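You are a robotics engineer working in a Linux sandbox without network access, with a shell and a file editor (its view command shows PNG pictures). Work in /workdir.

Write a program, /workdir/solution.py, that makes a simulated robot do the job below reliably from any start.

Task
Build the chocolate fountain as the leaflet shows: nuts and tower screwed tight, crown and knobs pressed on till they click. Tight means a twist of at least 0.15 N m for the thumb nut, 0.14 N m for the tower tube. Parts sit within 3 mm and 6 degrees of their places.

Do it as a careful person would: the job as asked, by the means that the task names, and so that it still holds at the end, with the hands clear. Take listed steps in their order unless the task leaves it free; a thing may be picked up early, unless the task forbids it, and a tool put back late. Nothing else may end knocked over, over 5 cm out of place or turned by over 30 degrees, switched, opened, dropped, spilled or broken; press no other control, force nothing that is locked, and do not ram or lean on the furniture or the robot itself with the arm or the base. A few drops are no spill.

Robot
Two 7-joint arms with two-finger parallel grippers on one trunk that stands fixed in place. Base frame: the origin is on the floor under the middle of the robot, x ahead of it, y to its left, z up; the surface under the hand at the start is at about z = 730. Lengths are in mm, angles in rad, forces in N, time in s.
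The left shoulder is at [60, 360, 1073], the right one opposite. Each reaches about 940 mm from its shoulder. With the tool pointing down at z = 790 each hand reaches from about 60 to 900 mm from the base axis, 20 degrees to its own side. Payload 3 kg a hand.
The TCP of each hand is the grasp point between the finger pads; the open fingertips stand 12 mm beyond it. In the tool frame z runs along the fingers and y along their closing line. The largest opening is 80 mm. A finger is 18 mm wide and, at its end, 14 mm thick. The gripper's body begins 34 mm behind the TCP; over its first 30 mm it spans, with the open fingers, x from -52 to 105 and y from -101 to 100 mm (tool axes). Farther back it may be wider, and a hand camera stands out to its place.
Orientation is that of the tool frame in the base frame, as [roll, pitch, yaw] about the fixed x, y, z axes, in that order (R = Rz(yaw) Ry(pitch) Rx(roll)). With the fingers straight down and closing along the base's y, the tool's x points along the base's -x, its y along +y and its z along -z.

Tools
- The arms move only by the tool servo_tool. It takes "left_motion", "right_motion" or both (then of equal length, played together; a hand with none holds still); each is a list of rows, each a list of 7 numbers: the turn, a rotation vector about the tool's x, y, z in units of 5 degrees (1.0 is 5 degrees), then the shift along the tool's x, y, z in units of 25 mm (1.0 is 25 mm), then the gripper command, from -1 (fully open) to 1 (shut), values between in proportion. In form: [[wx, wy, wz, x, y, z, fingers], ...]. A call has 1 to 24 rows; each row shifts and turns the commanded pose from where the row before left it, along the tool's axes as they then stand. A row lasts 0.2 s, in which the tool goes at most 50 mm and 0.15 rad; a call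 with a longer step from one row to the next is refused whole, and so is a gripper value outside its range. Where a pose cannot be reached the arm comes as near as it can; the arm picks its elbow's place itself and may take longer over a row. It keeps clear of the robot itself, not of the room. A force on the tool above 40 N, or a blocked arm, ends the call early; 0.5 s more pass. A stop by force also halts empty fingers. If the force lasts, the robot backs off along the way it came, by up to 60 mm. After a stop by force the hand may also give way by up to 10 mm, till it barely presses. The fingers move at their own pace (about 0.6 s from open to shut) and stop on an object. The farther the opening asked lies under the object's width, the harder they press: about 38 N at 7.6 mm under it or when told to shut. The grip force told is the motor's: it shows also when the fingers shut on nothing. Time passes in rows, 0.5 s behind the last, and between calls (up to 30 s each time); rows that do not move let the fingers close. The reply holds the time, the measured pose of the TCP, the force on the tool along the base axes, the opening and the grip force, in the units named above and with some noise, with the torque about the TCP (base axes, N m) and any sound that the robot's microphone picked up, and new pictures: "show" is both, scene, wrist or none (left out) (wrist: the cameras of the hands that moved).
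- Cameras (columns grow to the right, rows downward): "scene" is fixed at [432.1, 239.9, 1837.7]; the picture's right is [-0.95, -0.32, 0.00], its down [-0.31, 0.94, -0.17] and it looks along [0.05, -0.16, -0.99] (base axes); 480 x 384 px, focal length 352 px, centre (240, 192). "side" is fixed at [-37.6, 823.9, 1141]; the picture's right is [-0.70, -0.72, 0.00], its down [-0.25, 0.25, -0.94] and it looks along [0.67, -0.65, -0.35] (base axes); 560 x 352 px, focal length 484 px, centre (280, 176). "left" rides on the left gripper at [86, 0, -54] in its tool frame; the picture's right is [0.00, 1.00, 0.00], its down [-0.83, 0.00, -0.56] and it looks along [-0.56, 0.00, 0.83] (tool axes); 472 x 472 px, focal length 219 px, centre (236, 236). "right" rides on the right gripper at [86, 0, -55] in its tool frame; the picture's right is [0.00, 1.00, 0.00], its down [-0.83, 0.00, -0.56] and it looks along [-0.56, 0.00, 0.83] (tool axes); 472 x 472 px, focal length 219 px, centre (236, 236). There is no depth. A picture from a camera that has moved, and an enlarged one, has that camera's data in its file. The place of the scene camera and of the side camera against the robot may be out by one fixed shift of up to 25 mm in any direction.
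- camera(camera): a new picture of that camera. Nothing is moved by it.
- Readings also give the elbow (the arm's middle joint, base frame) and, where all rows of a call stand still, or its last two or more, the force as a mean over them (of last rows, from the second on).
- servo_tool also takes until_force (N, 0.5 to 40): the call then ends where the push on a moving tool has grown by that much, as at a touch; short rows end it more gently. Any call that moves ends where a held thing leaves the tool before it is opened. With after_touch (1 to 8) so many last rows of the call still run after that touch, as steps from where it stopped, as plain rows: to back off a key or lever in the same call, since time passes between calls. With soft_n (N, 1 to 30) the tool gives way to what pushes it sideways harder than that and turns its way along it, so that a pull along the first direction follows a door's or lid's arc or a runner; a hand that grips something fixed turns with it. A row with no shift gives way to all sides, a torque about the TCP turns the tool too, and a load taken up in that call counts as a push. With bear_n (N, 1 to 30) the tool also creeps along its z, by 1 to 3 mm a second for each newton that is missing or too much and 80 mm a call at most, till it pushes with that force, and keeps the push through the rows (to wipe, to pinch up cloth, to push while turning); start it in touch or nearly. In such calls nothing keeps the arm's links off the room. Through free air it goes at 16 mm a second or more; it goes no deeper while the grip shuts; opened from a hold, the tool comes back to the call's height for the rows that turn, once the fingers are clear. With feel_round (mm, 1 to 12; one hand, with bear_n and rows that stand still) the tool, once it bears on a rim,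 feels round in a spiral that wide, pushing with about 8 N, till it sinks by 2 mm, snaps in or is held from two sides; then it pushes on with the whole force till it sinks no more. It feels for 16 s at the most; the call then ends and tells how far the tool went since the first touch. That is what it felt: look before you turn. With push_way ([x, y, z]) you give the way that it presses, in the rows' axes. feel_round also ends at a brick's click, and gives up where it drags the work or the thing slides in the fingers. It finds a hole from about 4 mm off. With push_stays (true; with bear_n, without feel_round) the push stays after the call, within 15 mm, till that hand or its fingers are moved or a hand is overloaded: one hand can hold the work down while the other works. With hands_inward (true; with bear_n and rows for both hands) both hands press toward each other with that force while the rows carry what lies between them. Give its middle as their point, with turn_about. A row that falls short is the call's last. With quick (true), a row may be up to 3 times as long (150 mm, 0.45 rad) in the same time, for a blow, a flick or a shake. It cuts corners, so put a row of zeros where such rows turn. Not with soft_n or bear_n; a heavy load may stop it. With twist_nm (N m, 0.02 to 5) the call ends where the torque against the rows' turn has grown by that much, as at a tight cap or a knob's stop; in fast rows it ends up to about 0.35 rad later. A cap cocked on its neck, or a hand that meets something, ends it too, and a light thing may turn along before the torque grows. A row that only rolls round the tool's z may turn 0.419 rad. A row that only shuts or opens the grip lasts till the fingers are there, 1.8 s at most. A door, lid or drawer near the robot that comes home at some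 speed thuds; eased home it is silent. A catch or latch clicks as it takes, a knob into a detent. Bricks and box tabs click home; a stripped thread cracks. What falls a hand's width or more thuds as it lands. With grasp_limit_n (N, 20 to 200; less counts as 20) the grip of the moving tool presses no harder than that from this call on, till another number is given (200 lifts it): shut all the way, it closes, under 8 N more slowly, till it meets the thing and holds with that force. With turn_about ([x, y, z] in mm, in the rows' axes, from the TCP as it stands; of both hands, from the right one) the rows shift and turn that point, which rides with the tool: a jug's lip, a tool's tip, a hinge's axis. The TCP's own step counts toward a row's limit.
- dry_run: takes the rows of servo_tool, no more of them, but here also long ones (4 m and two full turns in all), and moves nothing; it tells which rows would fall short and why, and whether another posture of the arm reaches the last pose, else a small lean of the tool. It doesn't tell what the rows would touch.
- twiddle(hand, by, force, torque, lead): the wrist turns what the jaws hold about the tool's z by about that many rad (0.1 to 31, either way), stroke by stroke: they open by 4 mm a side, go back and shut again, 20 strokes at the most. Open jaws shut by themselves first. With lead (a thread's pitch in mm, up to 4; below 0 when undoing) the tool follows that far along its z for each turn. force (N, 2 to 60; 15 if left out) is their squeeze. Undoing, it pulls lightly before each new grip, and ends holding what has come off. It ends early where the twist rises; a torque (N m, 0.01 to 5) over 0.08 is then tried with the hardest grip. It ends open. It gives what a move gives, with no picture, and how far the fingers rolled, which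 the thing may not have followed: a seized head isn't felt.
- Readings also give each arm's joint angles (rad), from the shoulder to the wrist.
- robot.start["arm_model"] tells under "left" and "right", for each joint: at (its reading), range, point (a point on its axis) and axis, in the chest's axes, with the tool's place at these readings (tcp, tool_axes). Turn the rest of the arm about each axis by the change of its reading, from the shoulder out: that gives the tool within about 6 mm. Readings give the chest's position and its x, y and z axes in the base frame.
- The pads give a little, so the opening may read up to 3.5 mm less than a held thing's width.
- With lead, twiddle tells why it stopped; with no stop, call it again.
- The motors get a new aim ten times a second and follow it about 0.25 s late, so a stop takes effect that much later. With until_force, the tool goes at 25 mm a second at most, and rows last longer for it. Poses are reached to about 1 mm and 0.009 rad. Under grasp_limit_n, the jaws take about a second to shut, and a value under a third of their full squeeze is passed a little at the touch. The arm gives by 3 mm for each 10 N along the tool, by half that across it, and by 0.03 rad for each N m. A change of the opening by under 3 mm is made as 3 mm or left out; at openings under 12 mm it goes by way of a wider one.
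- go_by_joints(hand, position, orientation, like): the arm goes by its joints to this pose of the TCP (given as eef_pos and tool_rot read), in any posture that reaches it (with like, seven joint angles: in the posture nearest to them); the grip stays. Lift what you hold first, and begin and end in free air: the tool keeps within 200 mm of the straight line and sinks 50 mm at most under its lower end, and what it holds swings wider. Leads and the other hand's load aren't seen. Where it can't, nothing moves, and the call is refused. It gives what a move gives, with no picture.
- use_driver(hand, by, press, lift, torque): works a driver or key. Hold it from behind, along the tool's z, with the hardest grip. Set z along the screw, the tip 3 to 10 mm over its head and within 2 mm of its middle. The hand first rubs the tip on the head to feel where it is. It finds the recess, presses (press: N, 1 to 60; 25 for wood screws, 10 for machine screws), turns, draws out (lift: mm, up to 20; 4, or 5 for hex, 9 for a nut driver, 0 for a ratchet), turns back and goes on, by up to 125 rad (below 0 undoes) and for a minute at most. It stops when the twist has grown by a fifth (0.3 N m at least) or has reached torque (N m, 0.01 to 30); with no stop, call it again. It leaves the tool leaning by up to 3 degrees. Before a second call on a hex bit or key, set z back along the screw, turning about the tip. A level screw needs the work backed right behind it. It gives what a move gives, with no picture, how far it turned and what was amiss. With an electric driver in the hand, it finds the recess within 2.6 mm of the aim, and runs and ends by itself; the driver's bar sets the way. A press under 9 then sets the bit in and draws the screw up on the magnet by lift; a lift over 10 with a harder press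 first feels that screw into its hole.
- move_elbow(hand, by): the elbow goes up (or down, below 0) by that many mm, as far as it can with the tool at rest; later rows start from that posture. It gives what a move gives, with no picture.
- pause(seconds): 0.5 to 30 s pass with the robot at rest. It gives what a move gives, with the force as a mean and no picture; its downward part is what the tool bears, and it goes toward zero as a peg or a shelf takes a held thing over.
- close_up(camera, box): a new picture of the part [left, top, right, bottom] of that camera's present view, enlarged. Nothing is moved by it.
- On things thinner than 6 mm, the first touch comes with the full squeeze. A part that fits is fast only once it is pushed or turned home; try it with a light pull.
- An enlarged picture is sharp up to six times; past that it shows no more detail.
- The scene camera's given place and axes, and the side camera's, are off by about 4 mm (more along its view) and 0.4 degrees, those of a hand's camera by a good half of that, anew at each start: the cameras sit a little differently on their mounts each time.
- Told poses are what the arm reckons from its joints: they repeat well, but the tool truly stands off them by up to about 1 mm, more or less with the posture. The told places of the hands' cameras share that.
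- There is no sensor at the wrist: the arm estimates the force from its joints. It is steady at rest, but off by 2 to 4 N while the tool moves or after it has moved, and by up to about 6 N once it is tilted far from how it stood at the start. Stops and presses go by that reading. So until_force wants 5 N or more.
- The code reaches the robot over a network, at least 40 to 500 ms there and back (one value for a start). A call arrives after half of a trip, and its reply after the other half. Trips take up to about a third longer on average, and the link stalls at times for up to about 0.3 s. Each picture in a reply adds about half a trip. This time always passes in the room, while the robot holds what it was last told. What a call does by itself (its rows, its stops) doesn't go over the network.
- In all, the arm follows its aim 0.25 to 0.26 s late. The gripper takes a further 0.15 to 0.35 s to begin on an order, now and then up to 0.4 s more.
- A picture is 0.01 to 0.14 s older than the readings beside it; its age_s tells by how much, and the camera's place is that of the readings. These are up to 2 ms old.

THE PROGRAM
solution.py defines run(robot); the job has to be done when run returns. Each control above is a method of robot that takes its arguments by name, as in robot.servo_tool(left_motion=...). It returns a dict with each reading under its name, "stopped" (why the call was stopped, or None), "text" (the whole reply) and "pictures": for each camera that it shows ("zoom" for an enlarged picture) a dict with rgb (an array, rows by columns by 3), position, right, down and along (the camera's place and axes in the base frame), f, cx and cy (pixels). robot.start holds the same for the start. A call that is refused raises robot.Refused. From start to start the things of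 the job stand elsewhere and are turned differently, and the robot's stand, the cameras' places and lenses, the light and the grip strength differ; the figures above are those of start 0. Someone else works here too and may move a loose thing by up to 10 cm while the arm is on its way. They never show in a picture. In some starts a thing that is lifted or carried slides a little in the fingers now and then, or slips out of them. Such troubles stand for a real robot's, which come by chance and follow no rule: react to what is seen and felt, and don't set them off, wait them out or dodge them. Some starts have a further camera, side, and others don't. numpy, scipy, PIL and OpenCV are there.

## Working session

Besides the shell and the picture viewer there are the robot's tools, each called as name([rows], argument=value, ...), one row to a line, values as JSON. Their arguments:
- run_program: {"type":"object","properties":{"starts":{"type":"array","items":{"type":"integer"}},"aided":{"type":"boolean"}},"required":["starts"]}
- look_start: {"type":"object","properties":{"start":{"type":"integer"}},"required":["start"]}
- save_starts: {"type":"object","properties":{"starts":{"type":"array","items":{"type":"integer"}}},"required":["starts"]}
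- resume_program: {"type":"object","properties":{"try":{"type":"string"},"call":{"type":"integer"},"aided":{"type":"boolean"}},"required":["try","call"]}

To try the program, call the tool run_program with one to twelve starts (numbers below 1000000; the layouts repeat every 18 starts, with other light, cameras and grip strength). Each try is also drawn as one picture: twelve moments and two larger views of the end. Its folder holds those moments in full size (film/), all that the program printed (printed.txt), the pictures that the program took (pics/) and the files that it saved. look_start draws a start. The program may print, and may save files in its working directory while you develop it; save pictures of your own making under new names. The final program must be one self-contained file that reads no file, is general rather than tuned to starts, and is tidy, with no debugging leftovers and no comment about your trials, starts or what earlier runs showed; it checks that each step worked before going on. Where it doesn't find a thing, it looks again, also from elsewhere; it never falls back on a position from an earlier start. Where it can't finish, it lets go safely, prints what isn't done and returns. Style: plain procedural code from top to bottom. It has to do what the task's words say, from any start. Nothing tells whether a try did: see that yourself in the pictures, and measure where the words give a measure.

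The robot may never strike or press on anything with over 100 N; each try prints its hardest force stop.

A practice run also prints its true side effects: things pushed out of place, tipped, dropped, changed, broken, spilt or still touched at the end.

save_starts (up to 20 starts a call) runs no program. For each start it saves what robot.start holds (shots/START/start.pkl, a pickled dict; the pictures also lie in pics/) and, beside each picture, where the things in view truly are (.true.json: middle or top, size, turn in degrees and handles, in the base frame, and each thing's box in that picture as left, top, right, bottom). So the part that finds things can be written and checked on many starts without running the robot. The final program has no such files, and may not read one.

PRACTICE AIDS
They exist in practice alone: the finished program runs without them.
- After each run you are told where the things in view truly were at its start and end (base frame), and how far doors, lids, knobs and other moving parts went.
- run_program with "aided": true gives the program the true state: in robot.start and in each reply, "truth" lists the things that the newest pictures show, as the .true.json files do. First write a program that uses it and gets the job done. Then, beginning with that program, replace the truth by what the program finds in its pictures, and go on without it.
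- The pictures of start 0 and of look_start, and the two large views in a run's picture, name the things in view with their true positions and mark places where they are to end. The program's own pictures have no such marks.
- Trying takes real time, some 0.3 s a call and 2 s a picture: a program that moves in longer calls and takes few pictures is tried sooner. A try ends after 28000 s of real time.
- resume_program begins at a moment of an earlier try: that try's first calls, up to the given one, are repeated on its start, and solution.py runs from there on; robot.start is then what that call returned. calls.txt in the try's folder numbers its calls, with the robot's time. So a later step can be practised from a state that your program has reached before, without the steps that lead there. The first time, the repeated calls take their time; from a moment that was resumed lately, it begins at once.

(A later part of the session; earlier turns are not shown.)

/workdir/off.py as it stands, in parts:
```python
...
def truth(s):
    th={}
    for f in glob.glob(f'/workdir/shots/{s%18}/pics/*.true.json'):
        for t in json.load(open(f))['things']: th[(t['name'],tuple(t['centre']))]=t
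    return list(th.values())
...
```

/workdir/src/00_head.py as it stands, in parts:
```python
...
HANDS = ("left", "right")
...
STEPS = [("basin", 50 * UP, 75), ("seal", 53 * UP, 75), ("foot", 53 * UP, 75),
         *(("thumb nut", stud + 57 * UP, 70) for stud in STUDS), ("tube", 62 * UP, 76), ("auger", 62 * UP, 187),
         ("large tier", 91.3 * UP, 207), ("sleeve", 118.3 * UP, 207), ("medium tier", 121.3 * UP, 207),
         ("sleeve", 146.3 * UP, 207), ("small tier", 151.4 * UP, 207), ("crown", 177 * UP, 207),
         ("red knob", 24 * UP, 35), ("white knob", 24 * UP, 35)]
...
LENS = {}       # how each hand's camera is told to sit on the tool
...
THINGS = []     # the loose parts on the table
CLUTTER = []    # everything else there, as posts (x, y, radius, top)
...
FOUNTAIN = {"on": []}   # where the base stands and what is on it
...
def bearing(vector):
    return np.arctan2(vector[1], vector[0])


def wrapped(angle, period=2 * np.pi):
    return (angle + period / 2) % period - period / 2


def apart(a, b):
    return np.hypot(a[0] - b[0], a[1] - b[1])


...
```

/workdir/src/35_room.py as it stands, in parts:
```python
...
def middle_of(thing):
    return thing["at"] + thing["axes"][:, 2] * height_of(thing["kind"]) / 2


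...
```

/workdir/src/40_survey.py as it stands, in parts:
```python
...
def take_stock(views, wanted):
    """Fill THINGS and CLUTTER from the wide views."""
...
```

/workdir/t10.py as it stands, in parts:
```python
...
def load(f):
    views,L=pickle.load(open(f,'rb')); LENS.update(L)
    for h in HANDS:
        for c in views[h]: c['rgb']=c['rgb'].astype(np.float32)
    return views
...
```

run_program(starts=[36,37,38,39,40,41,42,43,44])

```text
start 36: the program ran to its end; ended at 27 s after 36 calls; force stops 0; side effects: none; picture: runs/028_start36/film.png
truly, at the start (base frame, mm): fountain base middle [639.0, 150.0, 767.0], turned -93.0 degrees; fountain basin middle [546.0, 359.0, 746.0], turned -90.0 degrees; shaft seal middle [808.0, 211.0, 734.0], turned -132.0 degrees; tower foot middle [747.0, 308.0, 741.0], turned -159.0 degrees; auger middle [700.0, -89.0, 814.0], turned -97.0 degrees; large tier middle [717.0, 490.0, 743.0], turned -103.0 degrees; spacer sleeve middle [448.0, 507.0, 737.0], turned 115.0 degrees; medium tier middle [731.0, -229.0, 742.0], turned 170.0 degrees; spacer sleeve middle [581.0, 494.0, 737.0], turned 118.0 degrees; small tier middle [483.0, -222.0, 741.0], turned 45.0 degrees; thumb nut middle [491.0, 191.0, 745.0], turned 139.0 degrees; thumb nut middle [482.0, 239.0, 745.0], turned 177.0 degrees; thumb nut middle [485.0, -94.0, 745.0], turned 112.0 degrees; tower tube middle [563.0, -50.0, 750.0], turned 117.0 degrees; crown middle [447.0, -18.0, 745.0], turned -8.0 degrees; heat knob middle [490.0, 59.0, 739.0], turned 150.0 degrees
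truly, at the end (base frame, mm): fountain base middle [639.0, 150.0, 767.0], turned -93.0 degrees; fountain basin middle [546.0, 359.0, 746.0], turned -90.0 degrees; shaft seal middle [808.0, 211.0, 734.0], turned -132.0 degrees; tower foot middle [747.0, 308.0, 741.0], turned -159.0 degrees; auger middle [700.0, -89.0, 814.0], turned -97.0 degrees; large tier middle [717.0, 490.0, 743.0], turned -103.0 degrees; spacer sleeve middle [448.0, 507.0, 737.0], turned 115.0 degrees; medium tier middle [731.0, -229.0, 742.0], turned 170.0 degrees; spacer sleeve middle [581.0, 494.0, 737.0], turned 118.0 degrees; small tier middle [483.0, -222.0, 741.0], turned 45.0 degrees; thumb nut middle [491.0, 191.0, 745.0], turned 139.0 degrees; thumb nut middle [482.0, 239.0, 745.0], turned 177.0 degrees; thumb nut middle [485.0, -94.0, 745.0], turned 112.0 degrees; tower tube middle [563.0, -50.0, 750.0], turned 117.0 degrees; crown middle [447.0, -18.0, 745.0], turned -8.0 degrees; heat knob middle [490.0, 59.0, 739.0], turned 150.0 degrees

start 37: the program ran to its end; ended at 47 s after 36 calls; force stops 0; side effects: none; picture: runs/028_start37/film.png
truly, at the start (base frame, mm): fountain base middle [689.0, -69.0, 767.0], turned -82.0 degrees; fountain basin middle [549.0, 199.0, 746.0], turned -87.0 degrees; shaft seal middle [515.0, -78.0, 734.0], turned 11.0 degrees; tower foot middle [821.0, 90.0, 741.0], turned 0.0 degrees; auger middle [836.0, -294.0, 814.0], turned -69.0 degrees; large tier middle [842.0, 248.0, 743.0], turned 13.0 degrees; spacer sleeve middle [509.0, 341.0, 737.0], turned -60.0 degrees; medium tier middle [853.0, -415.0, 742.0], turned -153.0 degrees; spacer sleeve middle [670.0, 336.0, 737.0], turned -91.0 degrees; small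 tier middle [589.0, -257.0, 741.0], turned -112.0 degrees; thumb nut middle [548.0, -378.0, 745.0], turned -27.0 degrees; thumb nut middle [733.0, -206.0, 745.0], turned -22.0 degrees; thumb nut middle [719.0, -481.0, 745.0], turned 96.0 degrees; tower tube middle [654.0, -465.0, 750.0], turned -164.0 degrees; crown middle [725.0, -343.0, 745.0], turned 175.0 degrees; heat knob middle [842.0, -115.0, 739.0], turned -162.0 degrees
truly, at the end (base frame, mm): fountain base middle [689.0, -69.0, 767.0], turned -82.0 degrees; fountain basin middle [549.0, 199.0, 746.0], turned -87.0 degrees; shaft seal middle [515.0, -78.0, 734.0], turned 11.0 degrees; tower foot middle [821.0, 90.0, 741.0], turned 0.0 degrees; auger middle [836.0, -294.0, 814.0], turned -69.0 degrees; large tier middle [842.0, 248.0, 743.0], turned 13.0 degrees; spacer sleeve middle [509.0, 341.0, 737.0], turned -60.0 degrees; medium tier middle [853.0, -415.0, 742.0], turned -153.0 degrees; spacer sleeve middle [670.0, 336.0, 737.0], turned -91.0 degrees; small tier middle [589.0, -257.0, 741.0], turned -112.0 degrees; thumb nut middle [548.0, -378.0, 745.0], turned -27.0 degrees; thumb nut middle [733.0, -206.0, 745.0], turned -22.0 degrees; thumb nut middle [719.0, -481.0, 745.0], turned 96.0 degrees; tower tube middle [654.0, -465.0, 750.0], turned -164.0 degrees; crown middle [725.0, -343.0, 745.0], turned 175.0 degrees; heat knob middle [842.0, -115.0, 739.0], turned -162.0 degrees

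start 38: the program ran to its end; ended at 42 s after 36 calls; force stops 0; side effects: none; picture: runs/028_start38/film.png
truly, at the start (base frame, mm): fountain base middle [615.0, 40.0, 767.0], turned -100.0 degrees; fountain basin middle [496.0, 259.0, 746.0], turned -90.0 degrees; shaft seal middle [440.0, -63.0, 734.0], turned -67.0 degrees; tower foot middle [688.0, 240.0, 741.0], turned 68.0 degrees; auger middle [640.0, -191.0, 814.0], turned -77.0 degrees; large tier middle [746.0, 422.0, 743.0], turned 102.0 degrees; spacer sleeve middle [461.0, 399.0, 737.0], turned 167.0 degrees; medium tier middle [530.0, -321.0, 742.0], turned -35.0 degrees; spacer sleeve middle [388.0, 442.0, 737.0], turned -84.0 degrees; small tier middle [511.0, -147.0, 741.0], turned -69.0 degrees; thumb nut middle [452.0, 2.0, 745.0], turned 120.0 degrees; thumb nut middle [457.0, 61.0, 745.0], turned -161.0 degrees; thumb nut middle [389.0, -192.0, 745.0], turned 171.0 degrees; tower tube middle [847.0, -170.0, 750.0], turned -1.0 degrees; crown middle [777.0, -257.0, 745.0], turned 114.0 degrees; heat knob middle [407.0, -317.0, 739.0], turned 49.0 degrees
truly, at the end (base frame, mm): fountain base middle [615.0, 40.0, 767.0], turned -100.0 degrees; fountain basin middle [496.0, 259.0, 746.0], turned -90.0 degrees; shaft seal middle [440.0, -63.0, 734.0], turned -67.0 degrees; tower foot middle [688.0, 240.0, 741.0], turned 68.0 degrees; auger middle [640.0, -191.0, 814.0], turned -77.0 degrees; large tier middle [746.0, 422.0, 743.0], turned 102.0 degrees; spacer sleeve middle [461.0, 399.0, 737.0], turned 167.0 degrees; medium tier middle [530.0, -321.0, 742.0], turned -35.0 degrees; spacer sleeve middle [388.0, 442.0, 737.0], turned -84.0 degrees; small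 tier middle [511.0, -147.0, 741.0], turned -69.0 degrees; thumb nut middle [452.0, 2.0, 745.0], turned 120.0 degrees; thumb nut middle [457.0, 61.0, 745.0], turned -161.0 degrees; thumb nut middle [389.0, -192.0, 745.0], turned 171.0 degrees; tower tube middle [847.0, -170.0, 750.0], turned -1.0 degrees; crown middle [777.0, -257.0, 745.0], turned 114.0 degrees; heat knob middle [407.0, -317.0, 739.0], turned 49.0 degrees

start 39: the program ran to its end; ended at 31 s after 36 calls; force stops 0; side effects: none; picture: runs/028_start39/film.png
truly, at the start (base frame, mm): fountain base middle [535.0, -1.0, 767.0], turned -90.0 degrees; fountain basin middle [446.0, 194.0, 746.0], turned 83.0 degrees; shaft seal middle [697.0, 19.0, 734.0], turned -86.0 degrees; tower foot middle [642.0, 169.0, 741.0], turned 154.0 degrees; auger middle [630.0, -225.0, 814.0], turned -114.0 degrees; large tier middle [707.0, 336.0, 743.0], turned 148.0 degrees; spacer sleeve middle [367.0, 400.0, 737.0], turned -144.0 degrees; medium tier middle [621.0, -337.0, 742.0], turned 4.0 degrees; spacer sleeve middle [561.0, 381.0, 737.0], turned 148.0 degrees; small tier middle [478.0, -379.0, 741.0], turned 69.0 degrees; thumb nut middle [369.0, -322.0, 745.0], turned -170.0 degrees; thumb nut middle [515.0, -180.0, 745.0], turned -111.0 degrees; thumb nut middle [356.0, -75.0, 745.0], turned -32.0 degrees; tower tube middle [377.0, -2.0, 750.0], turned 180.0 degrees; crown middle [489.0, -270.0, 745.0], turned 98.0 degrees; heat knob middle [414.0, -202.0, 739.0], turned 65.0 degrees
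truly, at the end (base frame, mm): fountain base middle [535.0, -1.0, 767.0], turned -90.0 degrees; fountain basin middle [446.0, 194.0, 746.0], turned 83.0 degrees; shaft seal middle [697.0, 19.0, 734.0], turned -86.0 degrees; tower foot middle [642.0, 169.0, 741.0], turned 154.0 degrees; auger middle [630.0, -225.0, 814.0], turned -114.0 degrees; large tier middle [707.0, 336.0, 743.0], turned 148.0 degrees; spacer sleeve middle [367.0, 400.0, 737.0], turned -144.0 degrees; medium tier middle [621.0, -337.0, 742.0], turned 4.0 degrees; spacer sleeve middle [561.0, 381.0, 737.0], turned 148.0 degrees; small tier middle [478.0, -379.0, 741.0], turned 69.0 degrees; thumb nut middle [369.0, -322.0, 745.0], turned -170.0 degrees; thumb nut middle [515.0, -180.0, 745.0], turned -111.0 degrees; thumb nut middle [356.0, -75.0, 745.0], turned -32.0 degrees; tower tube middle [377.0, -2.0, 750.0], turned 180.0 degrees; crown middle [489.0, -270.0, 745.0], turned 98.0 degrees; heat knob middle [414.0, -202.0, 739.0], turned 65.0 degrees

start 40: the program ran to its end; ended at 33 s after 36 calls; force stops 0; side effects: none; picture: runs/028_start40/film.png
truly, at the start (base frame, mm): fountain base middle [489.0, 153.0, 767.0], turned -86.0 degrees; fountain basin middle [388.0, 391.0, 746.0], turned -74.0 degrees; shaft seal middle [456.0, 18.0, 734.0], turned -121.0 degrees; tower foot middle [605.0, 359.0, 741.0], turned -82.0 degrees; auger middle [576.0, -91.0, 814.0], turned -90.0 degrees; large tier middle [593.0, 504.0, 743.0], turned 109.0 degrees; spacer sleeve middle [298.0, 547.0, 737.0], turned -123.0 degrees; medium tier middle [567.0, -241.0, 742.0], turned -99.0 degrees; spacer sleeve middle [402.0, 546.0, 737.0], turned 82.0 degrees; small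 tier middle [334.0, -239.0, 741.0], turned 59.0 degrees; thumb nut middle [636.0, 102.0, 745.0], turned 9.0 degrees; thumb nut middle [454.0, -43.0, 745.0], turned -74.0 degrees; thumb nut middle [326.0, 125.0, 745.0], turned -173.0 degrees; tower tube middle [515.0, -104.0, 750.0], turned 160.0 degrees; crown middle [450.0, -235.0, 745.0], turned -151.0 degrees; heat knob middle [322.0, -53.0, 739.0], turned 101.0 degrees
truly, at the end (base frame, mm): fountain base middle [489.0, 153.0, 767.0], turned -86.0 degrees; fountain basin middle [388.0, 391.0, 746.0], turned -74.0 degrees; shaft seal middle [456.0, 18.0, 734.0], turned -121.0 degrees; tower foot middle [605.0, 359.0, 741.0], turned -82.0 degrees; auger middle [576.0, -91.0, 814.0], turned -90.0 degrees; large tier middle [593.0, 504.0, 743.0], turned 109.0 degrees; spacer sleeve middle [298.0, 547.0, 737.0], turned -123.0 degrees; medium tier middle [567.0, -241.0, 742.0], turned -99.0 degrees; spacer sleeve middle [402.0, 546.0, 737.0], turned 82.0 degrees; small tier middle [334.0, -239.0, 741.0], turned 59.0 degrees; thumb nut middle [636.0, 102.0, 745.0], turned 9.0 degrees; thumb nut middle [454.0, -43.0, 745.0], turned -74.0 degrees; thumb nut middle [326.0, 125.0, 745.0], turned -173.0 degrees; tower tube middle [515.0, -104.0, 750.0], turned 160.0 degrees; crown middle [450.0, -235.0, 745.0], turned -151.0 degrees; heat knob middle [322.0, -53.0, 739.0], turned 101.0 degrees

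start 41: the program ran to its end; ended at 26 s after 36 calls; force stops 0; side effects: none; picture: runs/028_start41/film.png
truly, at the start (base frame, mm): fountain base middle [627.0, -33.0, 767.0], turned -89.0 degrees; fountain basin middle [496.0, 159.0, 746.0], turned -90.0 degrees; shaft seal middle [435.0, 22.0, 734.0], turned 13.0 degrees; tower foot middle [707.0, 186.0, 741.0], turned -94.0 degrees; auger middle [724.0, -270.0, 814.0], turned -89.0 degrees; large tier middle [636.0, 319.0, 743.0], turned -90.0 degrees; spacer sleeve middle [424.0, 317.0, 737.0], turned 70.0 degrees; medium tier middle [611.0, -411.0, 742.0], turned -93.0 degrees; spacer sleeve middle [514.0, 318.0, 737.0], turned -47.0 degrees; small tier middle [455.0, -435.0, 741.0], turned -83.0 degrees; thumb nut middle [635.0, -236.0, 745.0], turned 16.0 degrees; thumb nut middle [388.0, -231.0, 745.0], turned -10.0 degrees; thumb nut middle [432.0, -171.0, 745.0], turned 138.0 degrees; tower tube middle [756.0, -78.0, 750.0], turned 146.0 degrees; crown middle [765.0, -353.0, 745.0], turned 144.0 degrees; heat knob middle [520.0, -159.0, 739.0], turned 179.0 degrees
truly, at the end (base frame, mm): fountain base middle [627.0, -33.0, 767.0], turned -89.0 degrees; fountain basin middle [496.0, 159.0, 746.0], turned -90.0 degrees; shaft seal middle [435.0, 22.0, 734.0], turned 13.0 degrees; tower foot middle [707.0, 186.0, 741.0], turned -94.0 degrees; auger middle [724.0, -270.0, 814.0], turned -89.0 degrees; large tier middle [636.0, 319.0, 743.0], turned -90.0 degrees; spacer sleeve middle [424.0, 317.0, 737.0], turned 70.0 degrees; medium tier middle [611.0, -411.0, 742.0], turned -93.0 degrees; spacer sleeve middle [514.0, 318.0, 737.0], turned -47.0 degrees; small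 tier middle [455.0, -435.0, 741.0], turned -83.0 degrees; thumb nut middle [635.0, -236.0, 745.0], turned 16.0 degrees; thumb nut middle [388.0, -231.0, 745.0], turned -10.0 degrees; thumb nut middle [432.0, -171.0, 745.0], turned 138.0 degrees; tower tube middle [756.0, -78.0, 750.0], turned 146.0 degrees; crown middle [765.0, -353.0, 745.0], turned 144.0 degrees; heat knob middle [520.0, -159.0, 739.0], turned 179.0 degrees

start 42: the program ran to its end; ended at 38 s after 36 calls; force stops 0; side effects: none; picture: runs/028_start42/film.png
truly, at the start (base frame, mm): fountain base middle [587.0, -34.0, 767.0], turned -94.0 degrees; fountain basin middle [476.0, 163.0, 746.0], turned -91.0 degrees; shaft seal middle [442.0, 29.0, 734.0], turned -180.0 degrees; tower foot middle [668.0, 177.0, 741.0], turned -169.0 degrees; auger middle [686.0, -266.0, 814.0], turned -103.0 degrees; large tier middle [617.0, 332.0, 743.0], turned -88.0 degrees; spacer sleeve middle [432.0, 334.0, 737.0], turned -176.0 degrees; medium tier middle [773.0, -396.0, 742.0], turned -109.0 degrees; spacer sleeve middle [517.0, 311.0, 737.0], turned 92.0 degrees; small tier middle [442.0, -307.0, 741.0], turned -102.0 degrees; thumb nut middle [365.0, -340.0, 745.0], turned 20.0 degrees; thumb nut middle [370.0, 38.0, 745.0], turned -73.0 degrees; thumb nut middle [421.0, -47.0, 745.0], turned 127.0 degrees; tower tube middle [542.0, -290.0, 750.0], turned -79.0 degrees; crown middle [396.0, -127.0, 745.0], turned -46.0 degrees; heat knob middle [522.0, -202.0, 739.0], turned 171.0 degrees
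truly, at the end (base frame, mm): fountain base middle [587.0, -34.0, 767.0], turned -94.0 degrees; fountain basin middle [476.0, 163.0, 746.0], turned -91.0 degrees; shaft seal middle [442.0, 29.0, 734.0], turned -180.0 degrees; tower foot middle [668.0, 177.0, 741.0], turned -169.0 degrees; auger middle [686.0, -266.0, 814.0], turned -103.0 degrees; large tier middle [617.0, 332.0, 743.0], turned -88.0 degrees; spacer sleeve middle [432.0, 334.0, 737.0], turned -176.0 degrees; medium tier middle [773.0, -396.0, 742.0], turned -109.0 degrees; spacer sleeve middle [517.0, 311.0, 737.0], turned 92.0 degrees; small tier middle [442.0, -307.0, 741.0], turned -102.0 degrees; thumb nut middle [365.0, -340.0, 745.0], turned 20.0 degrees; thumb nut middle [370.0, 38.0, 745.0], turned -73.0 degrees; thumb nut middle [421.0, -47.0, 745.0], turned 127.0 degrees; tower tube middle [542.0, -290.0, 750.0], turned -79.0 degrees; crown middle [396.0, -127.0, 745.0], turned -46.0 degrees; heat knob middle [522.0, -202.0, 739.0], turned 171.0 degrees

start 43: the program ran to its end; ended at 34 s after 36 calls; force stops 0; side effects: none; picture: runs/028_start43/film.png
truly, at the start (base frame, mm): fountain base middle [589.0, -8.0, 767.0], turned 86.0 degrees; fountain basin middle [446.0, 209.0, 746.0], turned -90.0 degrees; shaft seal middle [328.0, 144.0, 734.0], turned 175.0 degrees; tower foot middle [674.0, 161.0, 741.0], turned -110.0 degrees; auger middle [595.0, -258.0, 814.0], turned -65.0 degrees; large tier middle [640.0, 352.0, 743.0], turned 66.0 degrees; spacer sleeve middle [375.0, 363.0, 737.0], turned 107.0 degrees; medium tier middle [498.0, -383.0, 742.0], turned -105.0 degrees; spacer sleeve middle [443.0, 381.0, 737.0], turned 92.0 degrees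; small tier middle [353.0, -215.0, 741.0], turned -35.0 degrees; thumb nut middle [403.0, -132.0, 745.0], turned -99.0 degrees; thumb nut middle [408.0, 72.0, 745.0], turned 96.0 degrees; thumb nut middle [429.0, 11.0, 745.0], turned -24.0 degrees; tower tube middle [675.0, -353.0, 750.0], turned -79.0 degrees; crown middle [453.0, -270.0, 745.0], turned -178.0 degrees; heat knob middle [334.0, -319.0, 739.0], turned -88.0 degrees
truly, at the end (base frame, mm): fountain base middle [589.0, -8.0, 767.0], turned 86.0 degrees; fountain basin middle [446.0, 209.0, 746.0], turned -90.0 degrees; shaft seal middle [328.0, 144.0, 734.0], turned 175.0 degrees; tower foot middle [674.0, 161.0, 741.0], turned -110.0 degrees; auger middle [595.0, -258.0, 814.0], turned -65.0 degrees; large tier middle [640.0, 352.0, 743.0], turned 66.0 degrees; spacer sleeve middle [375.0, 363.0, 737.0], turned 107.0 degrees; medium tier middle [498.0, -383.0, 742.0], turned -105.0 degrees; spacer sleeve middle [443.0, 381.0, 737.0], turned 92.0 degrees; small tier middle [353.0, -215.0, 741.0], turned -35.0 degrees; thumb nut middle [403.0, -132.0, 745.0], turned -99.0 degrees; thumb nut middle [408.0, 72.0, 745.0], turned 96.0 degrees; thumb nut middle [429.0, 11.0, 745.0], turned -24.0 degrees; tower tube middle [675.0, -353.0, 750.0], turned -79.0 degrees; crown middle [453.0, -270.0, 745.0], turned -178.0 degrees; heat knob middle [334.0, -319.0, 739.0], turned -88.0 degrees

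start 44: the program ran to its end; ended at 44 s after 36 calls; force stops 0; side effects: none; picture: runs/028_start44/film.png
truly, at the start (base frame, mm): fountain base middle [579.0, 56.0, 767.0], turned -92.0 degrees; fountain basin middle [509.0, 251.0, 746.0], turned -91.0 degrees; shaft seal middle [638.0, 216.0, 734.0], turned 12.0 degrees; tower foot middle [726.0, 257.0, 741.0], turned -17.0 degrees; auger middle [701.0, -157.0, 814.0], turned -88.0 degrees; large tier middle [731.0, 399.0, 743.0], turned -97.0 degrees; spacer sleeve middle [369.0, 182.0, 737.0], turned -12.0 degrees; medium tier middle [626.0, -290.0, 742.0], turned -88.0 degrees; spacer sleeve middle [467.0, 427.0, 737.0], turned -178.0 degrees; small tier middle [435.0, -294.0, 741.0], turned 115.0 degrees; thumb nut middle [351.0, -98.0, 745.0], turned 17.0 degrees; thumb nut middle [383.0, -35.0, 745.0], turned 126.0 degrees; thumb nut middle [492.0, -72.0, 745.0], turned -111.0 degrees; tower tube middle [634.0, -173.0, 750.0], turned 169.0 degrees; crown middle [560.0, -160.0, 745.0], turned 92.0 degrees; heat knob middle [450.0, -177.0, 739.0], turned 94.0 degrees
truly, at the end (base frame, mm): fountain base middle [579.0, 56.0, 767.0], turned -92.0 degrees; fountain basin middle [509.0, 251.0, 746.0], turned -91.0 degrees; shaft seal middle [638.0, 216.0, 734.0], turned 12.0 degrees; tower foot middle [726.0, 257.0, 741.0], turned -17.0 degrees; auger middle [701.0, -157.0, 814.0], turned -88.0 degrees; large tier middle [731.0, 399.0, 743.0], turned -97.0 degrees; spacer sleeve middle [369.0, 182.0, 737.0], turned -12.0 degrees; medium tier middle [626.0, -290.0, 742.0], turned -88.0 degrees; spacer sleeve middle [467.0, 427.0, 737.0], turned -178.0 degrees; small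 tier middle [435.0, -294.0, 741.0], turned 115.0 degrees; thumb nut middle [351.0, -98.0, 745.0], turned 17.0 degrees; thumb nut middle [383.0, -35.0, 745.0], turned 126.0 degrees; thumb nut middle [492.0, -72.0, 745.0], turned -111.0 degrees; tower tube middle [634.0, -173.0, 750.0], turned 169.0 degrees; crown middle [560.0, -160.0, 745.0], turned 92.0 degrees; heat knob middle [450.0, -177.0, 739.0], turned 94.0 degrees
```

run_program(starts=[45,46,47,48,49,50,51,52,53])

```text
start 45: the program ran to its end; ended at 40 s after 36 calls; force stops 0; side effects: none; picture: runs/029_start45/film.png
truly, at the start (base frame, mm): fountain base middle [685.0, -1.0, 767.0], turned -90.0 degrees; fountain basin middle [542.0, 235.0, 746.0], turned -4.0 degrees; shaft seal middle [679.0, 262.0, 734.0], turned -3.0 degrees; tower foot middle [811.0, 230.0, 741.0], turned -114.0 degrees; auger middle [776.0, -241.0, 814.0], turned -90.0 degrees; large tier middle [751.0, 374.0, 743.0], turned -95.0 degrees; spacer sleeve middle [535.0, 390.0, 737.0], turned 140.0 degrees; medium tier middle [587.0, -251.0, 742.0], turned -178.0 degrees; spacer sleeve middle [618.0, 371.0, 737.0], turned -159.0 degrees; small tier middle [604.0, -384.0, 741.0], turned -173.0 degrees; thumb nut middle [840.0, 118.0, 745.0], turned 56.0 degrees; thumb nut middle [584.0, -161.0, 745.0], turned -19.0 degrees; thumb nut middle [499.0, 105.0, 745.0], turned -162.0 degrees; tower tube middle [728.0, 166.0, 750.0], turned 40.0 degrees; crown middle [725.0, -357.0, 745.0], turned -39.0 degrees; heat knob middle [505.0, -13.0, 739.0], turned -110.0 degrees
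truly, at the end (base frame, mm): fountain base middle [685.0, -1.0, 767.0], turned -90.0 degrees; fountain basin middle [542.0, 235.0, 746.0], turned -4.0 degrees; shaft seal middle [679.0, 262.0, 734.0], turned -3.0 degrees; tower foot middle [811.0, 230.0, 741.0], turned -114.0 degrees; auger middle [776.0, -241.0, 814.0], turned -90.0 degrees; large tier middle [751.0, 374.0, 743.0], turned -95.0 degrees; spacer sleeve middle [535.0, 390.0, 737.0], turned 140.0 degrees; medium tier middle [587.0, -251.0, 742.0], turned -178.0 degrees; spacer sleeve middle [618.0, 371.0, 737.0], turned -159.0 degrees; small tier middle [604.0, -384.0, 741.0], turned -173.0 degrees; thumb nut middle [840.0, 118.0, 745.0], turned 56.0 degrees; thumb nut middle [584.0, -161.0, 745.0], turned -19.0 degrees; thumb nut middle [499.0, 105.0, 745.0], turned -162.0 degrees; tower tube middle [728.0, 166.0, 750.0], turned 40.0 degrees; crown middle [725.0, -357.0, 745.0], turned -39.0 degrees; heat knob middle [505.0, -13.0, 739.0], turned -110.0 degrees

start 46: the program ran to its end; ended at 35 s after 36 calls; force stops 0; side effects: none; picture: runs/029_start46/film.png
truly, at the start (base frame, mm): fountain base middle [501.0, -13.0, 767.0], turned -91.0 degrees; fountain basin middle [401.0, 225.0, 746.0], turned 0.0 degrees; shaft seal middle [670.0, -111.0, 734.0], turned 33.0 degrees; tower foot middle [588.0, 169.0, 741.0], turned -17.0 degrees; auger middle [685.0, -270.0, 814.0], turned -79.0 degrees; large tier middle [566.0, 365.0, 743.0], turned -91.0 degrees; spacer sleeve middle [422.0, 414.0, 737.0], turned -12.0 degrees; medium tier middle [525.0, -359.0, 742.0], turned 10.0 degrees; spacer sleeve middle [678.0, 323.0, 737.0], turned -9.0 degrees; small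 tier middle [392.0, -282.0, 741.0], turned -28.0 degrees; thumb nut middle [414.0, -136.0, 745.0], turned -79.0 degrees; thumb nut middle [361.0, -171.0, 745.0], turned 151.0 degrees; thumb nut middle [328.0, 1.0, 745.0], turned 13.0 degrees; tower tube middle [710.0, 17.0, 750.0], turned 113.0 degrees; crown middle [535.0, -249.0, 745.0], turned -133.0 degrees; heat knob middle [378.0, 105.0, 739.0], turned 10.0 degrees
truly, at the end (base frame, mm): fountain base middle [501.0, -13.0, 767.0], turned -91.0 degrees; fountain basin middle [401.0, 225.0, 746.0], turned 0.0 degrees; shaft seal middle [670.0, -111.0, 734.0], turned 33.0 degrees; tower foot middle [588.0, 169.0, 741.0], turned -17.0 degrees; auger middle [685.0, -270.0, 814.0], turned -79.0 degrees; large tier middle [566.0, 365.0, 743.0], turned -91.0 degrees; spacer sleeve middle [422.0, 414.0, 737.0], turned -12.0 degrees; medium tier middle [525.0, -359.0, 742.0], turned 10.0 degrees; spacer sleeve middle [678.0, 323.0, 737.0], turned -9.0 degrees; small tier middle [392.0, -282.0, 741.0], turned -28.0 degrees; thumb nut middle [414.0, -136.0, 745.0], turned -79.0 degrees; thumb nut middle [361.0, -171.0, 745.0], turned 151.0 degrees; thumb nut middle [328.0, 1.0, 745.0], turned 13.0 degrees; tower tube middle [710.0, 17.0, 750.0], turned 113.0 degrees; crown middle [535.0, -249.0, 745.0], turned -133.0 degrees; heat knob middle [378.0, 105.0, 739.0], turned 10.0 degrees

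start 47: the program ran to its end; ended at 27 s after 36 calls; force stops 0; side effects: none; picture: runs/029_start47/film.png
truly, at the start (base frame, mm): fountain base middle [609.0, 118.0, 767.0], turned -90.0 degrees; fountain basin middle [546.0, 359.0, 746.0], turned -90.0 degrees; shaft seal middle [421.0, 359.0, 734.0], turned 38.0 degrees; tower foot middle [731.0, 282.0, 741.0], turned -105.0 degrees; auger middle [767.0, -52.0, 814.0], turned -91.0 degrees; large tier middle [685.0, 526.0, 743.0], turned -88.0 degrees; spacer sleeve middle [449.0, 535.0, 737.0], turned -60.0 degrees; medium tier middle [691.0, -200.0, 742.0], turned -34.0 degrees; spacer sleeve middle [552.0, 499.0, 737.0], turned 71.0 degrees; small tier middle [524.0, -235.0, 741.0], turned -84.0 degrees; thumb nut middle [493.0, 232.0, 745.0], turned -49.0 degrees; thumb nut middle [452.0, 56.0, 745.0], turned 36.0 degrees; thumb nut middle [426.0, -145.0, 745.0], turned -41.0 degrees; tower tube middle [844.0, 109.0, 750.0], turned -15.0 degrees; crown middle [548.0, -104.0, 745.0], turned 179.0 degrees; heat knob middle [616.0, -102.0, 739.0], turned 21.0 degrees
truly, at the end (base frame, mm): fountain base middle [609.0, 118.0, 767.0], turned -90.0 degrees; fountain basin middle [546.0, 359.0, 746.0], turned -90.0 degrees; shaft seal middle [421.0, 359.0, 734.0], turned 38.0 degrees; tower foot middle [731.0, 282.0, 741.0], turned -105.0 degrees; auger middle [767.0, -52.0, 814.0], turned -91.0 degrees; large tier middle [685.0, 526.0, 743.0], turned -88.0 degrees; spacer sleeve middle [449.0, 535.0, 737.0], turned -60.0 degrees; medium tier middle [691.0, -200.0, 742.0], turned -34.0 degrees; spacer sleeve middle [552.0, 499.0, 737.0], turned 71.0 degrees; small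 tier middle [524.0, -235.0, 741.0], turned -84.0 degrees; thumb nut middle [493.0, 232.0, 745.0], turned -49.0 degrees; thumb nut middle [452.0, 56.0, 745.0], turned 36.0 degrees; thumb nut middle [426.0, -145.0, 745.0], turned -41.0 degrees; tower tube middle [844.0, 109.0, 750.0], turned -15.0 degrees; crown middle [548.0, -104.0, 745.0], turned 179.0 degrees; heat knob middle [616.0, -102.0, 739.0], turned 21.0 degrees

start 48: the program ran to its end; ended at 28 s after 36 calls; force stops 0; side effects: none; picture: runs/029_start48/film.png
truly, at the start (base frame, mm): fountain base middle [512.0, 25.0, 767.0], turned -84.0 degrees; fountain basin middle [414.0, 268.0, 746.0], turned -177.0 degrees; shaft seal middle [673.0, 127.0, 734.0], turned -41.0 degrees; tower foot middle [584.0, 242.0, 741.0], turned -126.0 degrees; auger middle [630.0, -204.0, 814.0], turned -84.0 degrees; large tier middle [586.0, 419.0, 743.0], turned -90.0 degrees; spacer sleeve middle [374.0, 420.0, 737.0], turned -143.0 degrees; medium tier middle [538.0, -337.0, 742.0], turned -1.0 degrees; spacer sleeve middle [474.0, 431.0, 737.0], turned 31.0 degrees; small tier middle [341.0, -327.0, 741.0], turned -9.0 degrees; thumb nut middle [421.0, -254.0, 745.0], turned 132.0 degrees; thumb nut middle [333.0, -24.0, 745.0], turned -91.0 degrees; thumb nut middle [730.0, -219.0, 745.0], turned -35.0 degrees; tower tube middle [681.0, -94.0, 750.0], turned -10.0 degrees; crown middle [406.0, -131.0, 745.0], turned -70.0 degrees; heat knob middle [352.0, 22.0, 739.0], turned -82.0 degrees
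truly, at the end (base frame, mm): fountain base middle [512.0, 25.0, 767.0], turned -84.0 degrees; fountain basin middle [414.0, 268.0, 746.0], turned -177.0 degrees; shaft seal middle [673.0, 127.0, 734.0], turned -41.0 degrees; tower foot middle [584.0, 242.0, 741.0], turned -126.0 degrees; auger middle [630.0, -204.0, 814.0], turned -84.0 degrees; large tier middle [586.0, 419.0, 743.0], turned -90.0 degrees; spacer sleeve middle [374.0, 420.0, 737.0], turned -143.0 degrees; medium tier middle [538.0, -337.0, 742.0], turned -1.0 degrees; spacer sleeve middle [474.0, 431.0, 737.0], turned 31.0 degrees; small tier middle [341.0, -327.0, 741.0], turned -9.0 degrees; thumb nut middle [421.0, -254.0, 745.0], turned 132.0 degrees; thumb nut middle [333.0, -24.0, 745.0], turned -91.0 degrees; thumb nut middle [730.0, -219.0, 745.0], turned -35.0 degrees; tower tube middle [681.0, -94.0, 750.0], turned -10.0 degrees; crown middle [406.0, -131.0, 745.0], turned -70.0 degrees; heat knob middle [352.0, 22.0, 739.0], turned -82.0 degrees

start 49: the program ran to its end; ended at 28 s after 36 calls; force stops 0; side effects: none; picture: runs/029_start49/film.png
truly, at the start (base frame, mm): fountain base middle [628.0, 94.0, 767.0], turned -89.0 degrees; fountain basin middle [481.0, 290.0, 746.0], turned -86.0 degrees; shaft seal middle [728.0, 363.0, 734.0], turned -36.0 degrees; tower foot middle [724.0, 275.0, 741.0], turned -91.0 degrees; auger middle [661.0, -129.0, 814.0], turned -100.0 degrees; large tier middle [634.0, 475.0, 743.0], turned -88.0 degrees; spacer sleeve middle [397.0, 441.0, 737.0], turned 117.0 degrees; medium tier middle [676.0, -278.0, 742.0], turned 26.0 degrees; spacer sleeve middle [503.0, 464.0, 737.0], turned 143.0 degrees;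 small tier middle [526.0, -258.0, 741.0], turned 13.0 degrees; thumb nut middle [514.0, -151.0, 745.0], turned 123.0 degrees; thumb nut middle [751.0, -142.0, 745.0], turned 122.0 degrees; thumb nut middle [407.0, -275.0, 745.0], turned -34.0 degrees; tower tube middle [604.0, -135.0, 750.0], turned -162.0 degrees; crown middle [434.0, -100.0, 745.0], turned 95.0 degrees; heat knob middle [499.0, -73.0, 739.0], turned -60.0 degrees
truly, at the end (base frame, mm): fountain base middle [628.0, 94.0, 767.0], turned -89.0 degrees; fountain basin middle [481.0, 290.0, 746.0], turned -86.0 degrees; shaft seal middle [728.0, 363.0, 734.0], turned -36.0 degrees; tower foot middle [724.0, 275.0, 741.0], turned -91.0 degrees; auger middle [661.0, -129.0, 814.0], turned -100.0 degrees; large tier middle [634.0, 475.0, 743.0], turned -88.0 degrees; spacer sleeve middle [397.0, 441.0, 737.0], turned 117.0 degrees; medium tier middle [676.0, -278.0, 742.0], turned 26.0 degrees; spacer sleeve middle [503.0, 464.0, 737.0], turned 143.0 degrees; small tier middle [526.0, -258.0, 741.0], turned 13.0 degrees; thumb nut middle [514.0, -151.0, 745.0], turned 123.0 degrees; thumb nut middle [751.0, -142.0, 745.0], turned 122.0 degrees; thumb nut middle [407.0, -275.0, 745.0], turned -34.0 degrees; tower tube middle [604.0, -135.0, 750.0], turned -162.0 degrees; crown middle [434.0, -100.0, 745.0], turned 95.0 degrees; heat knob middle [499.0, -73.0, 739.0], turned -60.0 degrees

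start 50: the program ran to its end; ended at 39 s after 36 calls; force stops 0; side effects: none; picture: runs/029_start50/film.png
truly, at the start (base frame, mm): fountain base middle [606.0, 12.0, 767.0], turned -86.0 degrees; fountain basin middle [546.0, 209.0, 746.0], turned -90.0 degrees; shaft seal middle [814.0, -20.0, 734.0], turned 38.0 degrees; tower foot middle [718.0, 217.0, 741.0], turned 36.0 degrees; auger middle [691.0, -242.0, 814.0], turned -99.0 degrees; large tier middle [722.0, 380.0, 743.0], turned -93.0 degrees; spacer sleeve middle [422.0, 166.0, 737.0], turned 91.0 degrees; medium tier middle [753.0, -344.0, 742.0], turned -91.0 degrees; spacer sleeve middle [504.0, 372.0, 737.0], turned -35.0 degrees; small tier middle [622.0, -365.0, 741.0], turned -33.0 degrees; thumb nut middle [456.0, 89.0, 745.0], turned 74.0 degrees; thumb nut middle [615.0, -265.0, 745.0], turned 71.0 degrees; thumb nut middle [796.0, -187.0, 745.0], turned -69.0 degrees; tower tube middle [420.0, -182.0, 750.0], turned -141.0 degrees; crown middle [415.0, -74.0, 745.0], turned 42.0 degrees; heat knob middle [472.0, -277.0, 739.0], turned -121.0 degrees
truly, at the end (base frame, mm): fountain base middle [606.0, 12.0, 767.0], turned -86.0 degrees; fountain basin middle [546.0, 209.0, 746.0], turned -90.0 degrees; shaft seal middle [814.0, -20.0, 734.0], turned 38.0 degrees; tower foot middle [718.0, 217.0, 741.0], turned 36.0 degrees; auger middle [691.0, -242.0, 814.0], turned -99.0 degrees; large tier middle [722.0, 380.0, 743.0], turned -93.0 degrees; spacer sleeve middle [422.0, 166.0, 737.0], turned 91.0 degrees; medium tier middle [753.0, -344.0, 742.0], turned -91.0 degrees; spacer sleeve middle [504.0, 372.0, 737.0], turned -35.0 degrees; small tier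 middle [622.0, -365.0, 741.0], turned -33.0 degrees; thumb nut middle [456.0, 89.0, 745.0], turned 74.0 degrees; thumb nut middle [615.0, -265.0, 745.0], turned 71.0 degrees; thumb nut middle [796.0, -187.0, 745.0], turned -69.0 degrees; tower tube middle [420.0, -182.0, 750.0], turned -141.0 degrees; crown middle [415.0, -74.0, 745.0], turned 42.0 degrees; heat knob middle [472.0, -277.0, 739.0], turned -121.0 degrees

start 51: the program ran to its end; ended at 31 s after 36 calls; force stops 0; side effects: none; picture: runs/029_start51/film.png
truly, at the start (base frame, mm): fountain base middle [566.0, -35.0, 767.0], turned -88.0 degrees; fountain basin middle [510.0, 160.0, 746.0], turned -92.0 degrees; shaft seal middle [378.0, 215.0, 734.0], turned -140.0 degrees; tower foot middle [695.0, 147.0, 741.0], turned -6.0 degrees; auger middle [615.0, -266.0, 814.0], turned -74.0 degrees; large tier middle [827.0, 309.0, 743.0], turned -119.0 degrees; spacer sleeve middle [657.0, 332.0, 737.0], turned -159.0 degrees; medium tier middle [596.0, -421.0, 742.0], turned -90.0 degrees; spacer sleeve middle [480.0, 347.0, 737.0], turned -33.0 degrees; small tier middle [465.0, -393.0, 741.0], turned 18.0 degrees; thumb nut middle [487.0, -180.0, 745.0], turned 102.0 degrees; thumb nut middle [399.0, -76.0, 745.0], turned -120.0 degrees; thumb nut middle [692.0, -375.0, 745.0], turned -73.0 degrees; tower tube middle [545.0, -234.0, 750.0], turned 175.0 degrees; crown middle [724.0, -288.0, 745.0], turned -176.0 degrees; heat knob middle [381.0, -223.0, 739.0], turned 19.0 degrees
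truly, at the end (base frame, mm): fountain base middle [566.0, -35.0, 767.0], turned -88.0 degrees; fountain basin middle [510.0, 160.0, 746.0], turned -92.0 degrees; shaft seal middle [378.0, 215.0, 734.0], turned -140.0 degrees; tower foot middle [695.0, 147.0, 741.0], turned -6.0 degrees; auger middle [615.0, -266.0, 814.0], turned -74.0 degrees; large tier middle [827.0, 309.0, 743.0], turned -119.0 degrees; spacer sleeve middle [657.0, 332.0, 737.0], turned -159.0 degrees; medium tier middle [596.0, -421.0, 742.0], turned -90.0 degrees; spacer sleeve middle [480.0, 347.0, 737.0], turned -33.0 degrees; small tier middle [465.0, -393.0, 741.0], turned 18.0 degrees; thumb nut middle [487.0, -180.0, 745.0], turned 102.0 degrees; thumb nut middle [399.0, -76.0, 745.0], turned -120.0 degrees; thumb nut middle [692.0, -375.0, 745.0], turned -73.0 degrees; tower tube middle [545.0, -234.0, 750.0], turned 175.0 degrees; crown middle [724.0, -288.0, 745.0], turned -176.0 degrees; heat knob middle [381.0, -223.0, 739.0], turned 19.0 degrees

start 52: the program ran to its end; ended at 36 s after 36 calls; force stops 0; side effects: none; picture: runs/029_start52/film.png
truly, at the start (base frame, mm): fountain base middle [682.0, -5.0, 767.0], turned -84.0 degrees; fountain basin middle [596.0, 209.0, 746.0], turned -90.0 degrees; shaft seal middle [848.0, -115.0, 734.0], turned 25.0 degrees; tower foot middle [764.0, 155.0, 741.0], turned 87.0 degrees; auger middle [713.0, -234.0, 813.0], turned -114.0 degrees; large tier middle [810.0, 303.0, 743.0], turned -94.0 degrees; spacer sleeve middle [514.0, 384.0, 737.0], turned 106.0 degrees; medium tier middle [943.0, -349.0, 742.0], turned -3.0 degrees; spacer sleeve middle [683.0, 370.0, 737.0], turned 71.0 degrees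; small tier middle [694.0, -339.0, 741.0], turned -178.0 degrees; thumb nut middle [479.0, 89.0, 745.0], turned 22.0 degrees; thumb nut middle [560.0, -231.0, 745.0], turned -102.0 degrees; thumb nut middle [508.0, -237.0, 745.0], turned 179.0 degrees; tower tube middle [659.0, -181.0, 754.0], turned -132.0 degrees; crown middle [516.0, -361.0, 745.0], turned 80.0 degrees; heat knob middle [547.0, -134.0, 739.0], turned 37.0 degrees
truly, at the end (base frame, mm): fountain base middle [682.0, -5.0, 767.0], turned -84.0 degrees; fountain basin middle [596.0, 209.0, 746.0], turned -90.0 degrees; shaft seal middle [848.0, -115.0, 734.0], turned 25.0 degrees; tower foot middle [764.0, 155.0, 741.0], turned 87.0 degrees; auger middle [713.0, -234.0, 813.0], turned -114.0 degrees; large tier middle [810.0, 303.0, 743.0], turned -94.0 degrees; spacer sleeve middle [514.0, 384.0, 737.0], turned 106.0 degrees; medium tier middle [943.0, -349.0, 742.0], turned -3.0 degrees; spacer sleeve middle [683.0, 370.0, 737.0], turned 71.0 degrees; small tier middle [694.0, -339.0, 741.0], turned -178.0 degrees; thumb nut middle [479.0, 89.0, 745.0], turned 22.0 degrees; thumb nut middle [560.0, -231.0, 745.0], turned -102.0 degrees; thumb nut middle [508.0, -237.0, 745.0], turned 179.0 degrees; tower tube middle [659.0, -181.0, 754.0], turned -132.0 degrees; crown middle [516.0, -361.0, 745.0], turned 80.0 degrees; heat knob middle [547.0, -134.0, 739.0], turned 37.0 degrees

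start 53: the program ran to its end; ended at 37 s after 36 calls; force stops 0; side effects: none; picture: runs/029_start53/film.png
truly, at the start (base frame, mm): fountain base middle [689.0, 94.0, 767.0], turned -106.0 degrees; fountain basin middle [546.0, 309.0, 746.0], turned -90.0 degrees; shaft seal middle [526.0, 129.0, 734.0], turned 27.0 degrees; tower foot middle [755.0, 300.0, 741.0], turned 146.0 degrees; auger middle [729.0, -147.0, 814.0], turned -89.0 degrees; large tier middle [768.0, 452.0, 743.0], turned -84.0 degrees; spacer sleeve middle [453.0, 474.0, 737.0], turned -168.0 degrees; medium tier middle [589.0, -273.0, 742.0], turned -175.0 degrees; spacer sleeve middle [588.0, 481.0, 737.0], turned -105.0 degrees; small tier middle [462.0, -247.0, 741.0], turned 146.0 degrees; thumb nut middle [475.0, 58.0, 745.0], turned 73.0 degrees; thumb nut middle [641.0, -67.0, 745.0], turned -38.0 degrees; thumb nut middle [461.0, -37.0, 745.0], turned -74.0 degrees; tower tube middle [568.0, -21.0, 750.0], turned 8.0 degrees; crown middle [537.0, -81.0, 745.0], turned -22.0 degrees; heat knob middle [547.0, -153.0, 739.0], turned 9.0 degrees
truly, at the end (base frame, mm): fountain base middle [689.0, 94.0, 767.0], turned -106.0 degrees; fountain basin middle [546.0, 309.0, 746.0], turned -90.0 degrees; shaft seal middle [526.0, 129.0, 734.0], turned 27.0 degrees; tower foot middle [755.0, 300.0, 741.0], turned 146.0 degrees; auger middle [729.0, -147.0, 814.0], turned -89.0 degrees; large tier middle [768.0, 452.0, 743.0], turned -84.0 degrees; spacer sleeve middle [453.0, 474.0, 737.0], turned -168.0 degrees; medium tier middle [589.0, -273.0, 742.0], turned -175.0 degrees; spacer sleeve middle [588.0, 481.0, 737.0], turned -105.0 degrees; small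 tier middle [462.0, -247.0, 741.0], turned 146.0 degrees; thumb nut middle [475.0, 58.0, 745.0], turned 73.0 degrees; thumb nut middle [641.0, -67.0, 745.0], turned -38.0 degrees; thumb nut middle [461.0, -37.0, 745.0], turned -74.0 degrees; tower tube middle [568.0, -21.0, 750.0], turned 8.0 degrees; crown middle [537.0, -81.0, 745.0], turned -22.0 degrees; heat knob middle [547.0, -153.0, 739.0], turned 9.0 degrees
```

```bash
cd /workdir; cat > t21.py <<'EOF'
"""t21.py k starts... : survey offline"""
exec(open('/workdir/off.py').read())
import sys,os
ALL=[s[0] for s in STEPS]
NM={'base':'fountain base','basin':'fountain basin','seal':'shaft seal','foot':'tower foot','tube':'tower tube','sleeve':'spacer sleeve','red knob':'heat knob'}
def loadv(s,k):
    f=glob.glob(f'/workdir/runs/02[89]_start{s}/survey{k}.pkl')[0]
    views,L=pickle.load(open(f,'rb')); LENS.update(L)
    for h in HANDS:
        for c in views[h]: c['rgb']=cv2.imdecode(c['rgb'],1).astype(np.float32)
    return views
def test(s,k):
    FOUNTAIN.clear(); FOUNTAIN['on']=[]; THINGS.clear(); t=time.time()
    try: take_stock(loadv(s,k),ALL)
    except Trouble as e: print(s,k,e); return
    tr=truth(s)
    def err(f): return min([apart(middle_of(f),t['centre']) for t in tr if t['name']==NM.get(f['kind'],f['kind'])],default=-1)
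    b=[t for t in tr if t['name']=='fountain base'][0]
    miss=[x for x in set(ALL) if ALL.count(x)>sum(t['kind']==x for t in THINGS)]
    ye=round(np.degrees(wrapped(bearing(FOUNTAIN['axes'][:,0])-np.radians(b['yaw']+90))))
    print(s,k,f'{time.time()-t:.0f}s yaw{ye}','red',FOUNTAIN['pins']['red knob'][1],'MISS',miss,'BAD',[(t['kind'],t['at'][:2].round().tolist(),round(float(t['score']),2)) for t in THINGS if err(t)>12+10*(t['kind']=='foot')],
      'low',[(t['kind'],round(float(t['score']),2)) for t in THINGS if t['score']<.55],'white',[t['at'][:2].round().tolist() for t in THINGS if t['kind']=='white knob'],flush=True)
    pickle.dump((THINGS,CLUTTER,FOUNTAIN),open(f'/workdir/v/stock{s%18}_{k}.pkl','wb'))
if __name__=='__main__':
    for s in sys.argv[2:]:
        for k in sys.argv[1]: test(int(s),k)
EOF
export OMP_NUM_THREADS=1; (python3 t21.py 012 $(seq 36 44) > m1.txt 2>&1 &  python3 t21.py 012 $(seq 45 53) > m2.txt 2>&1; wait); cat m1.txt m2.txt | sed "s/MISS \[\] //; s/BAD \[\] //; s/low \[\] //; s/'//g"
```

```text
Still running in the background as job /tmp/bash_jobs.1000/bc4303000341 (pid 4582).
```

```bash
cat /tmp/bash_jobs.1000/bc4303000341/stdout | sed -E 's/ [0-9]+s yaw/ y/; s/red 32.0/+/; s/red -32.0/-/; s/\.0//g'
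```

```text
36 0 y1 + white [[777, -38]]
36 1 y1 + MISS [auger] white [[777, -37]]
36 2 y-3 + white [[777, -38]]
37 0 y2 + white [[498, -425]]
37 1 y2 + MISS [sleeve] white [[499, -425]]
37 2 y2 + MISS [auger] white [[497, -426]]
38 0 y2 + white [[395, -367]]
38 1 y2 + low [(auger, 0.52)] white [[396, -366]]
38 2 y4 + white [[395, -366]]
39 0 y-2 + white [[470, -125]]
39 1 y12 + low [(auger, 0.51)] white [[470, -125]]
39 2 y-2 + MISS [sleeve] white [[471, -125]]
40 0 y-2 + white [[392, -139]]
40 1 y-2 + MISS [sleeve, thumb nut] low [(auger, 0.52), (red knob, 0.46)] white [[391, -139]]
40 2 y0 + MISS [sleeve] BAD [(sleeve, [730, -13], 0.46)] low [(sleeve, 0.46)] white [[392, -138]]
41 0 y1 + white [[494, -353]]
41 1 y-1 + white [[494, -353]]
41 2 y-1 + white [[494, -353]]
42 0 y2 + low [(basin, 0.47)] white [[574, -185]]
42 1 y2 + white [[574, -185]]
42 2 y2 + MISS [basin] white [[574, -185]]
43 0 y2 + low [(auger, 0.55)] white [[343, -113]]
43 1 y-2 + low [(auger, 0.46)] white [[343, -113]]
43 2 y2 + MISS [sleeve] low [(auger, 0.54)] white [[343, -114]]
44 0 y-2 + white [[729, 10]]
44 1 y-2 + white [[729, 10]]
44 2 y-2 + white [[733, 6]]
45 0 y2 + BAD [(sleeve, [963, -191], 0.62)] white [[475, -83]]
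45 1 y2 + BAD [(sleeve, [959, -195], 0.73)] white [[475, -83]]
45 2 y0 + white [[475, -83]]
46 0 y1 + white [[344, -89]]
46 1 y1 + white [[343, -88]]
46 2 y-3 + white [[343, -89]]
47 0 y-2 + white [[559, -31]]
47 1 y-4 + white [[558, -31]]
47 2 y-2 + MISS [medium tier, sleeve] BAD [(auger, [758, -42], 0.29), (tube, [892, 267], 0.58)] low [(auger, 0.29)] white [[559, -32]]
48 0 y-2 + white [[431, -307]]
48 1 y2 + white [[431, -307]]
48 2 y-2 + white [[430, -308]]
49 0 y-1 + white [[409, 124]]
49 1 y-1 + white [[409, 124]]
49 2 y-1 + white [[409, 124]]
50 0 y2 + white [[577, -120]]
50 1 y2 + white [[578, -120]]
50 2 y-8 + MISS [auger] white [[578, -120]]
51 0 y2 + white [[383, 72]]
51 1 y2 + low [(auger, 0.47)] white [[384, 72]]
51 2 y-8 + low [(auger, 0.53)] white [[385, 76]]
52 0 y-2 + low [(auger, 0.54)] white [[588, -310]]
52 1 y-2 + low [(auger, 0.54)] white [[588, -310]]
52 2 y-2 + low [(auger, 0.51)] white [[588, -311]]
53 0 y-2 + white [[793, -95]]
53 1 y2 + white [[794, -95]]
53 2 y-2 + white [[793, -95]]
```

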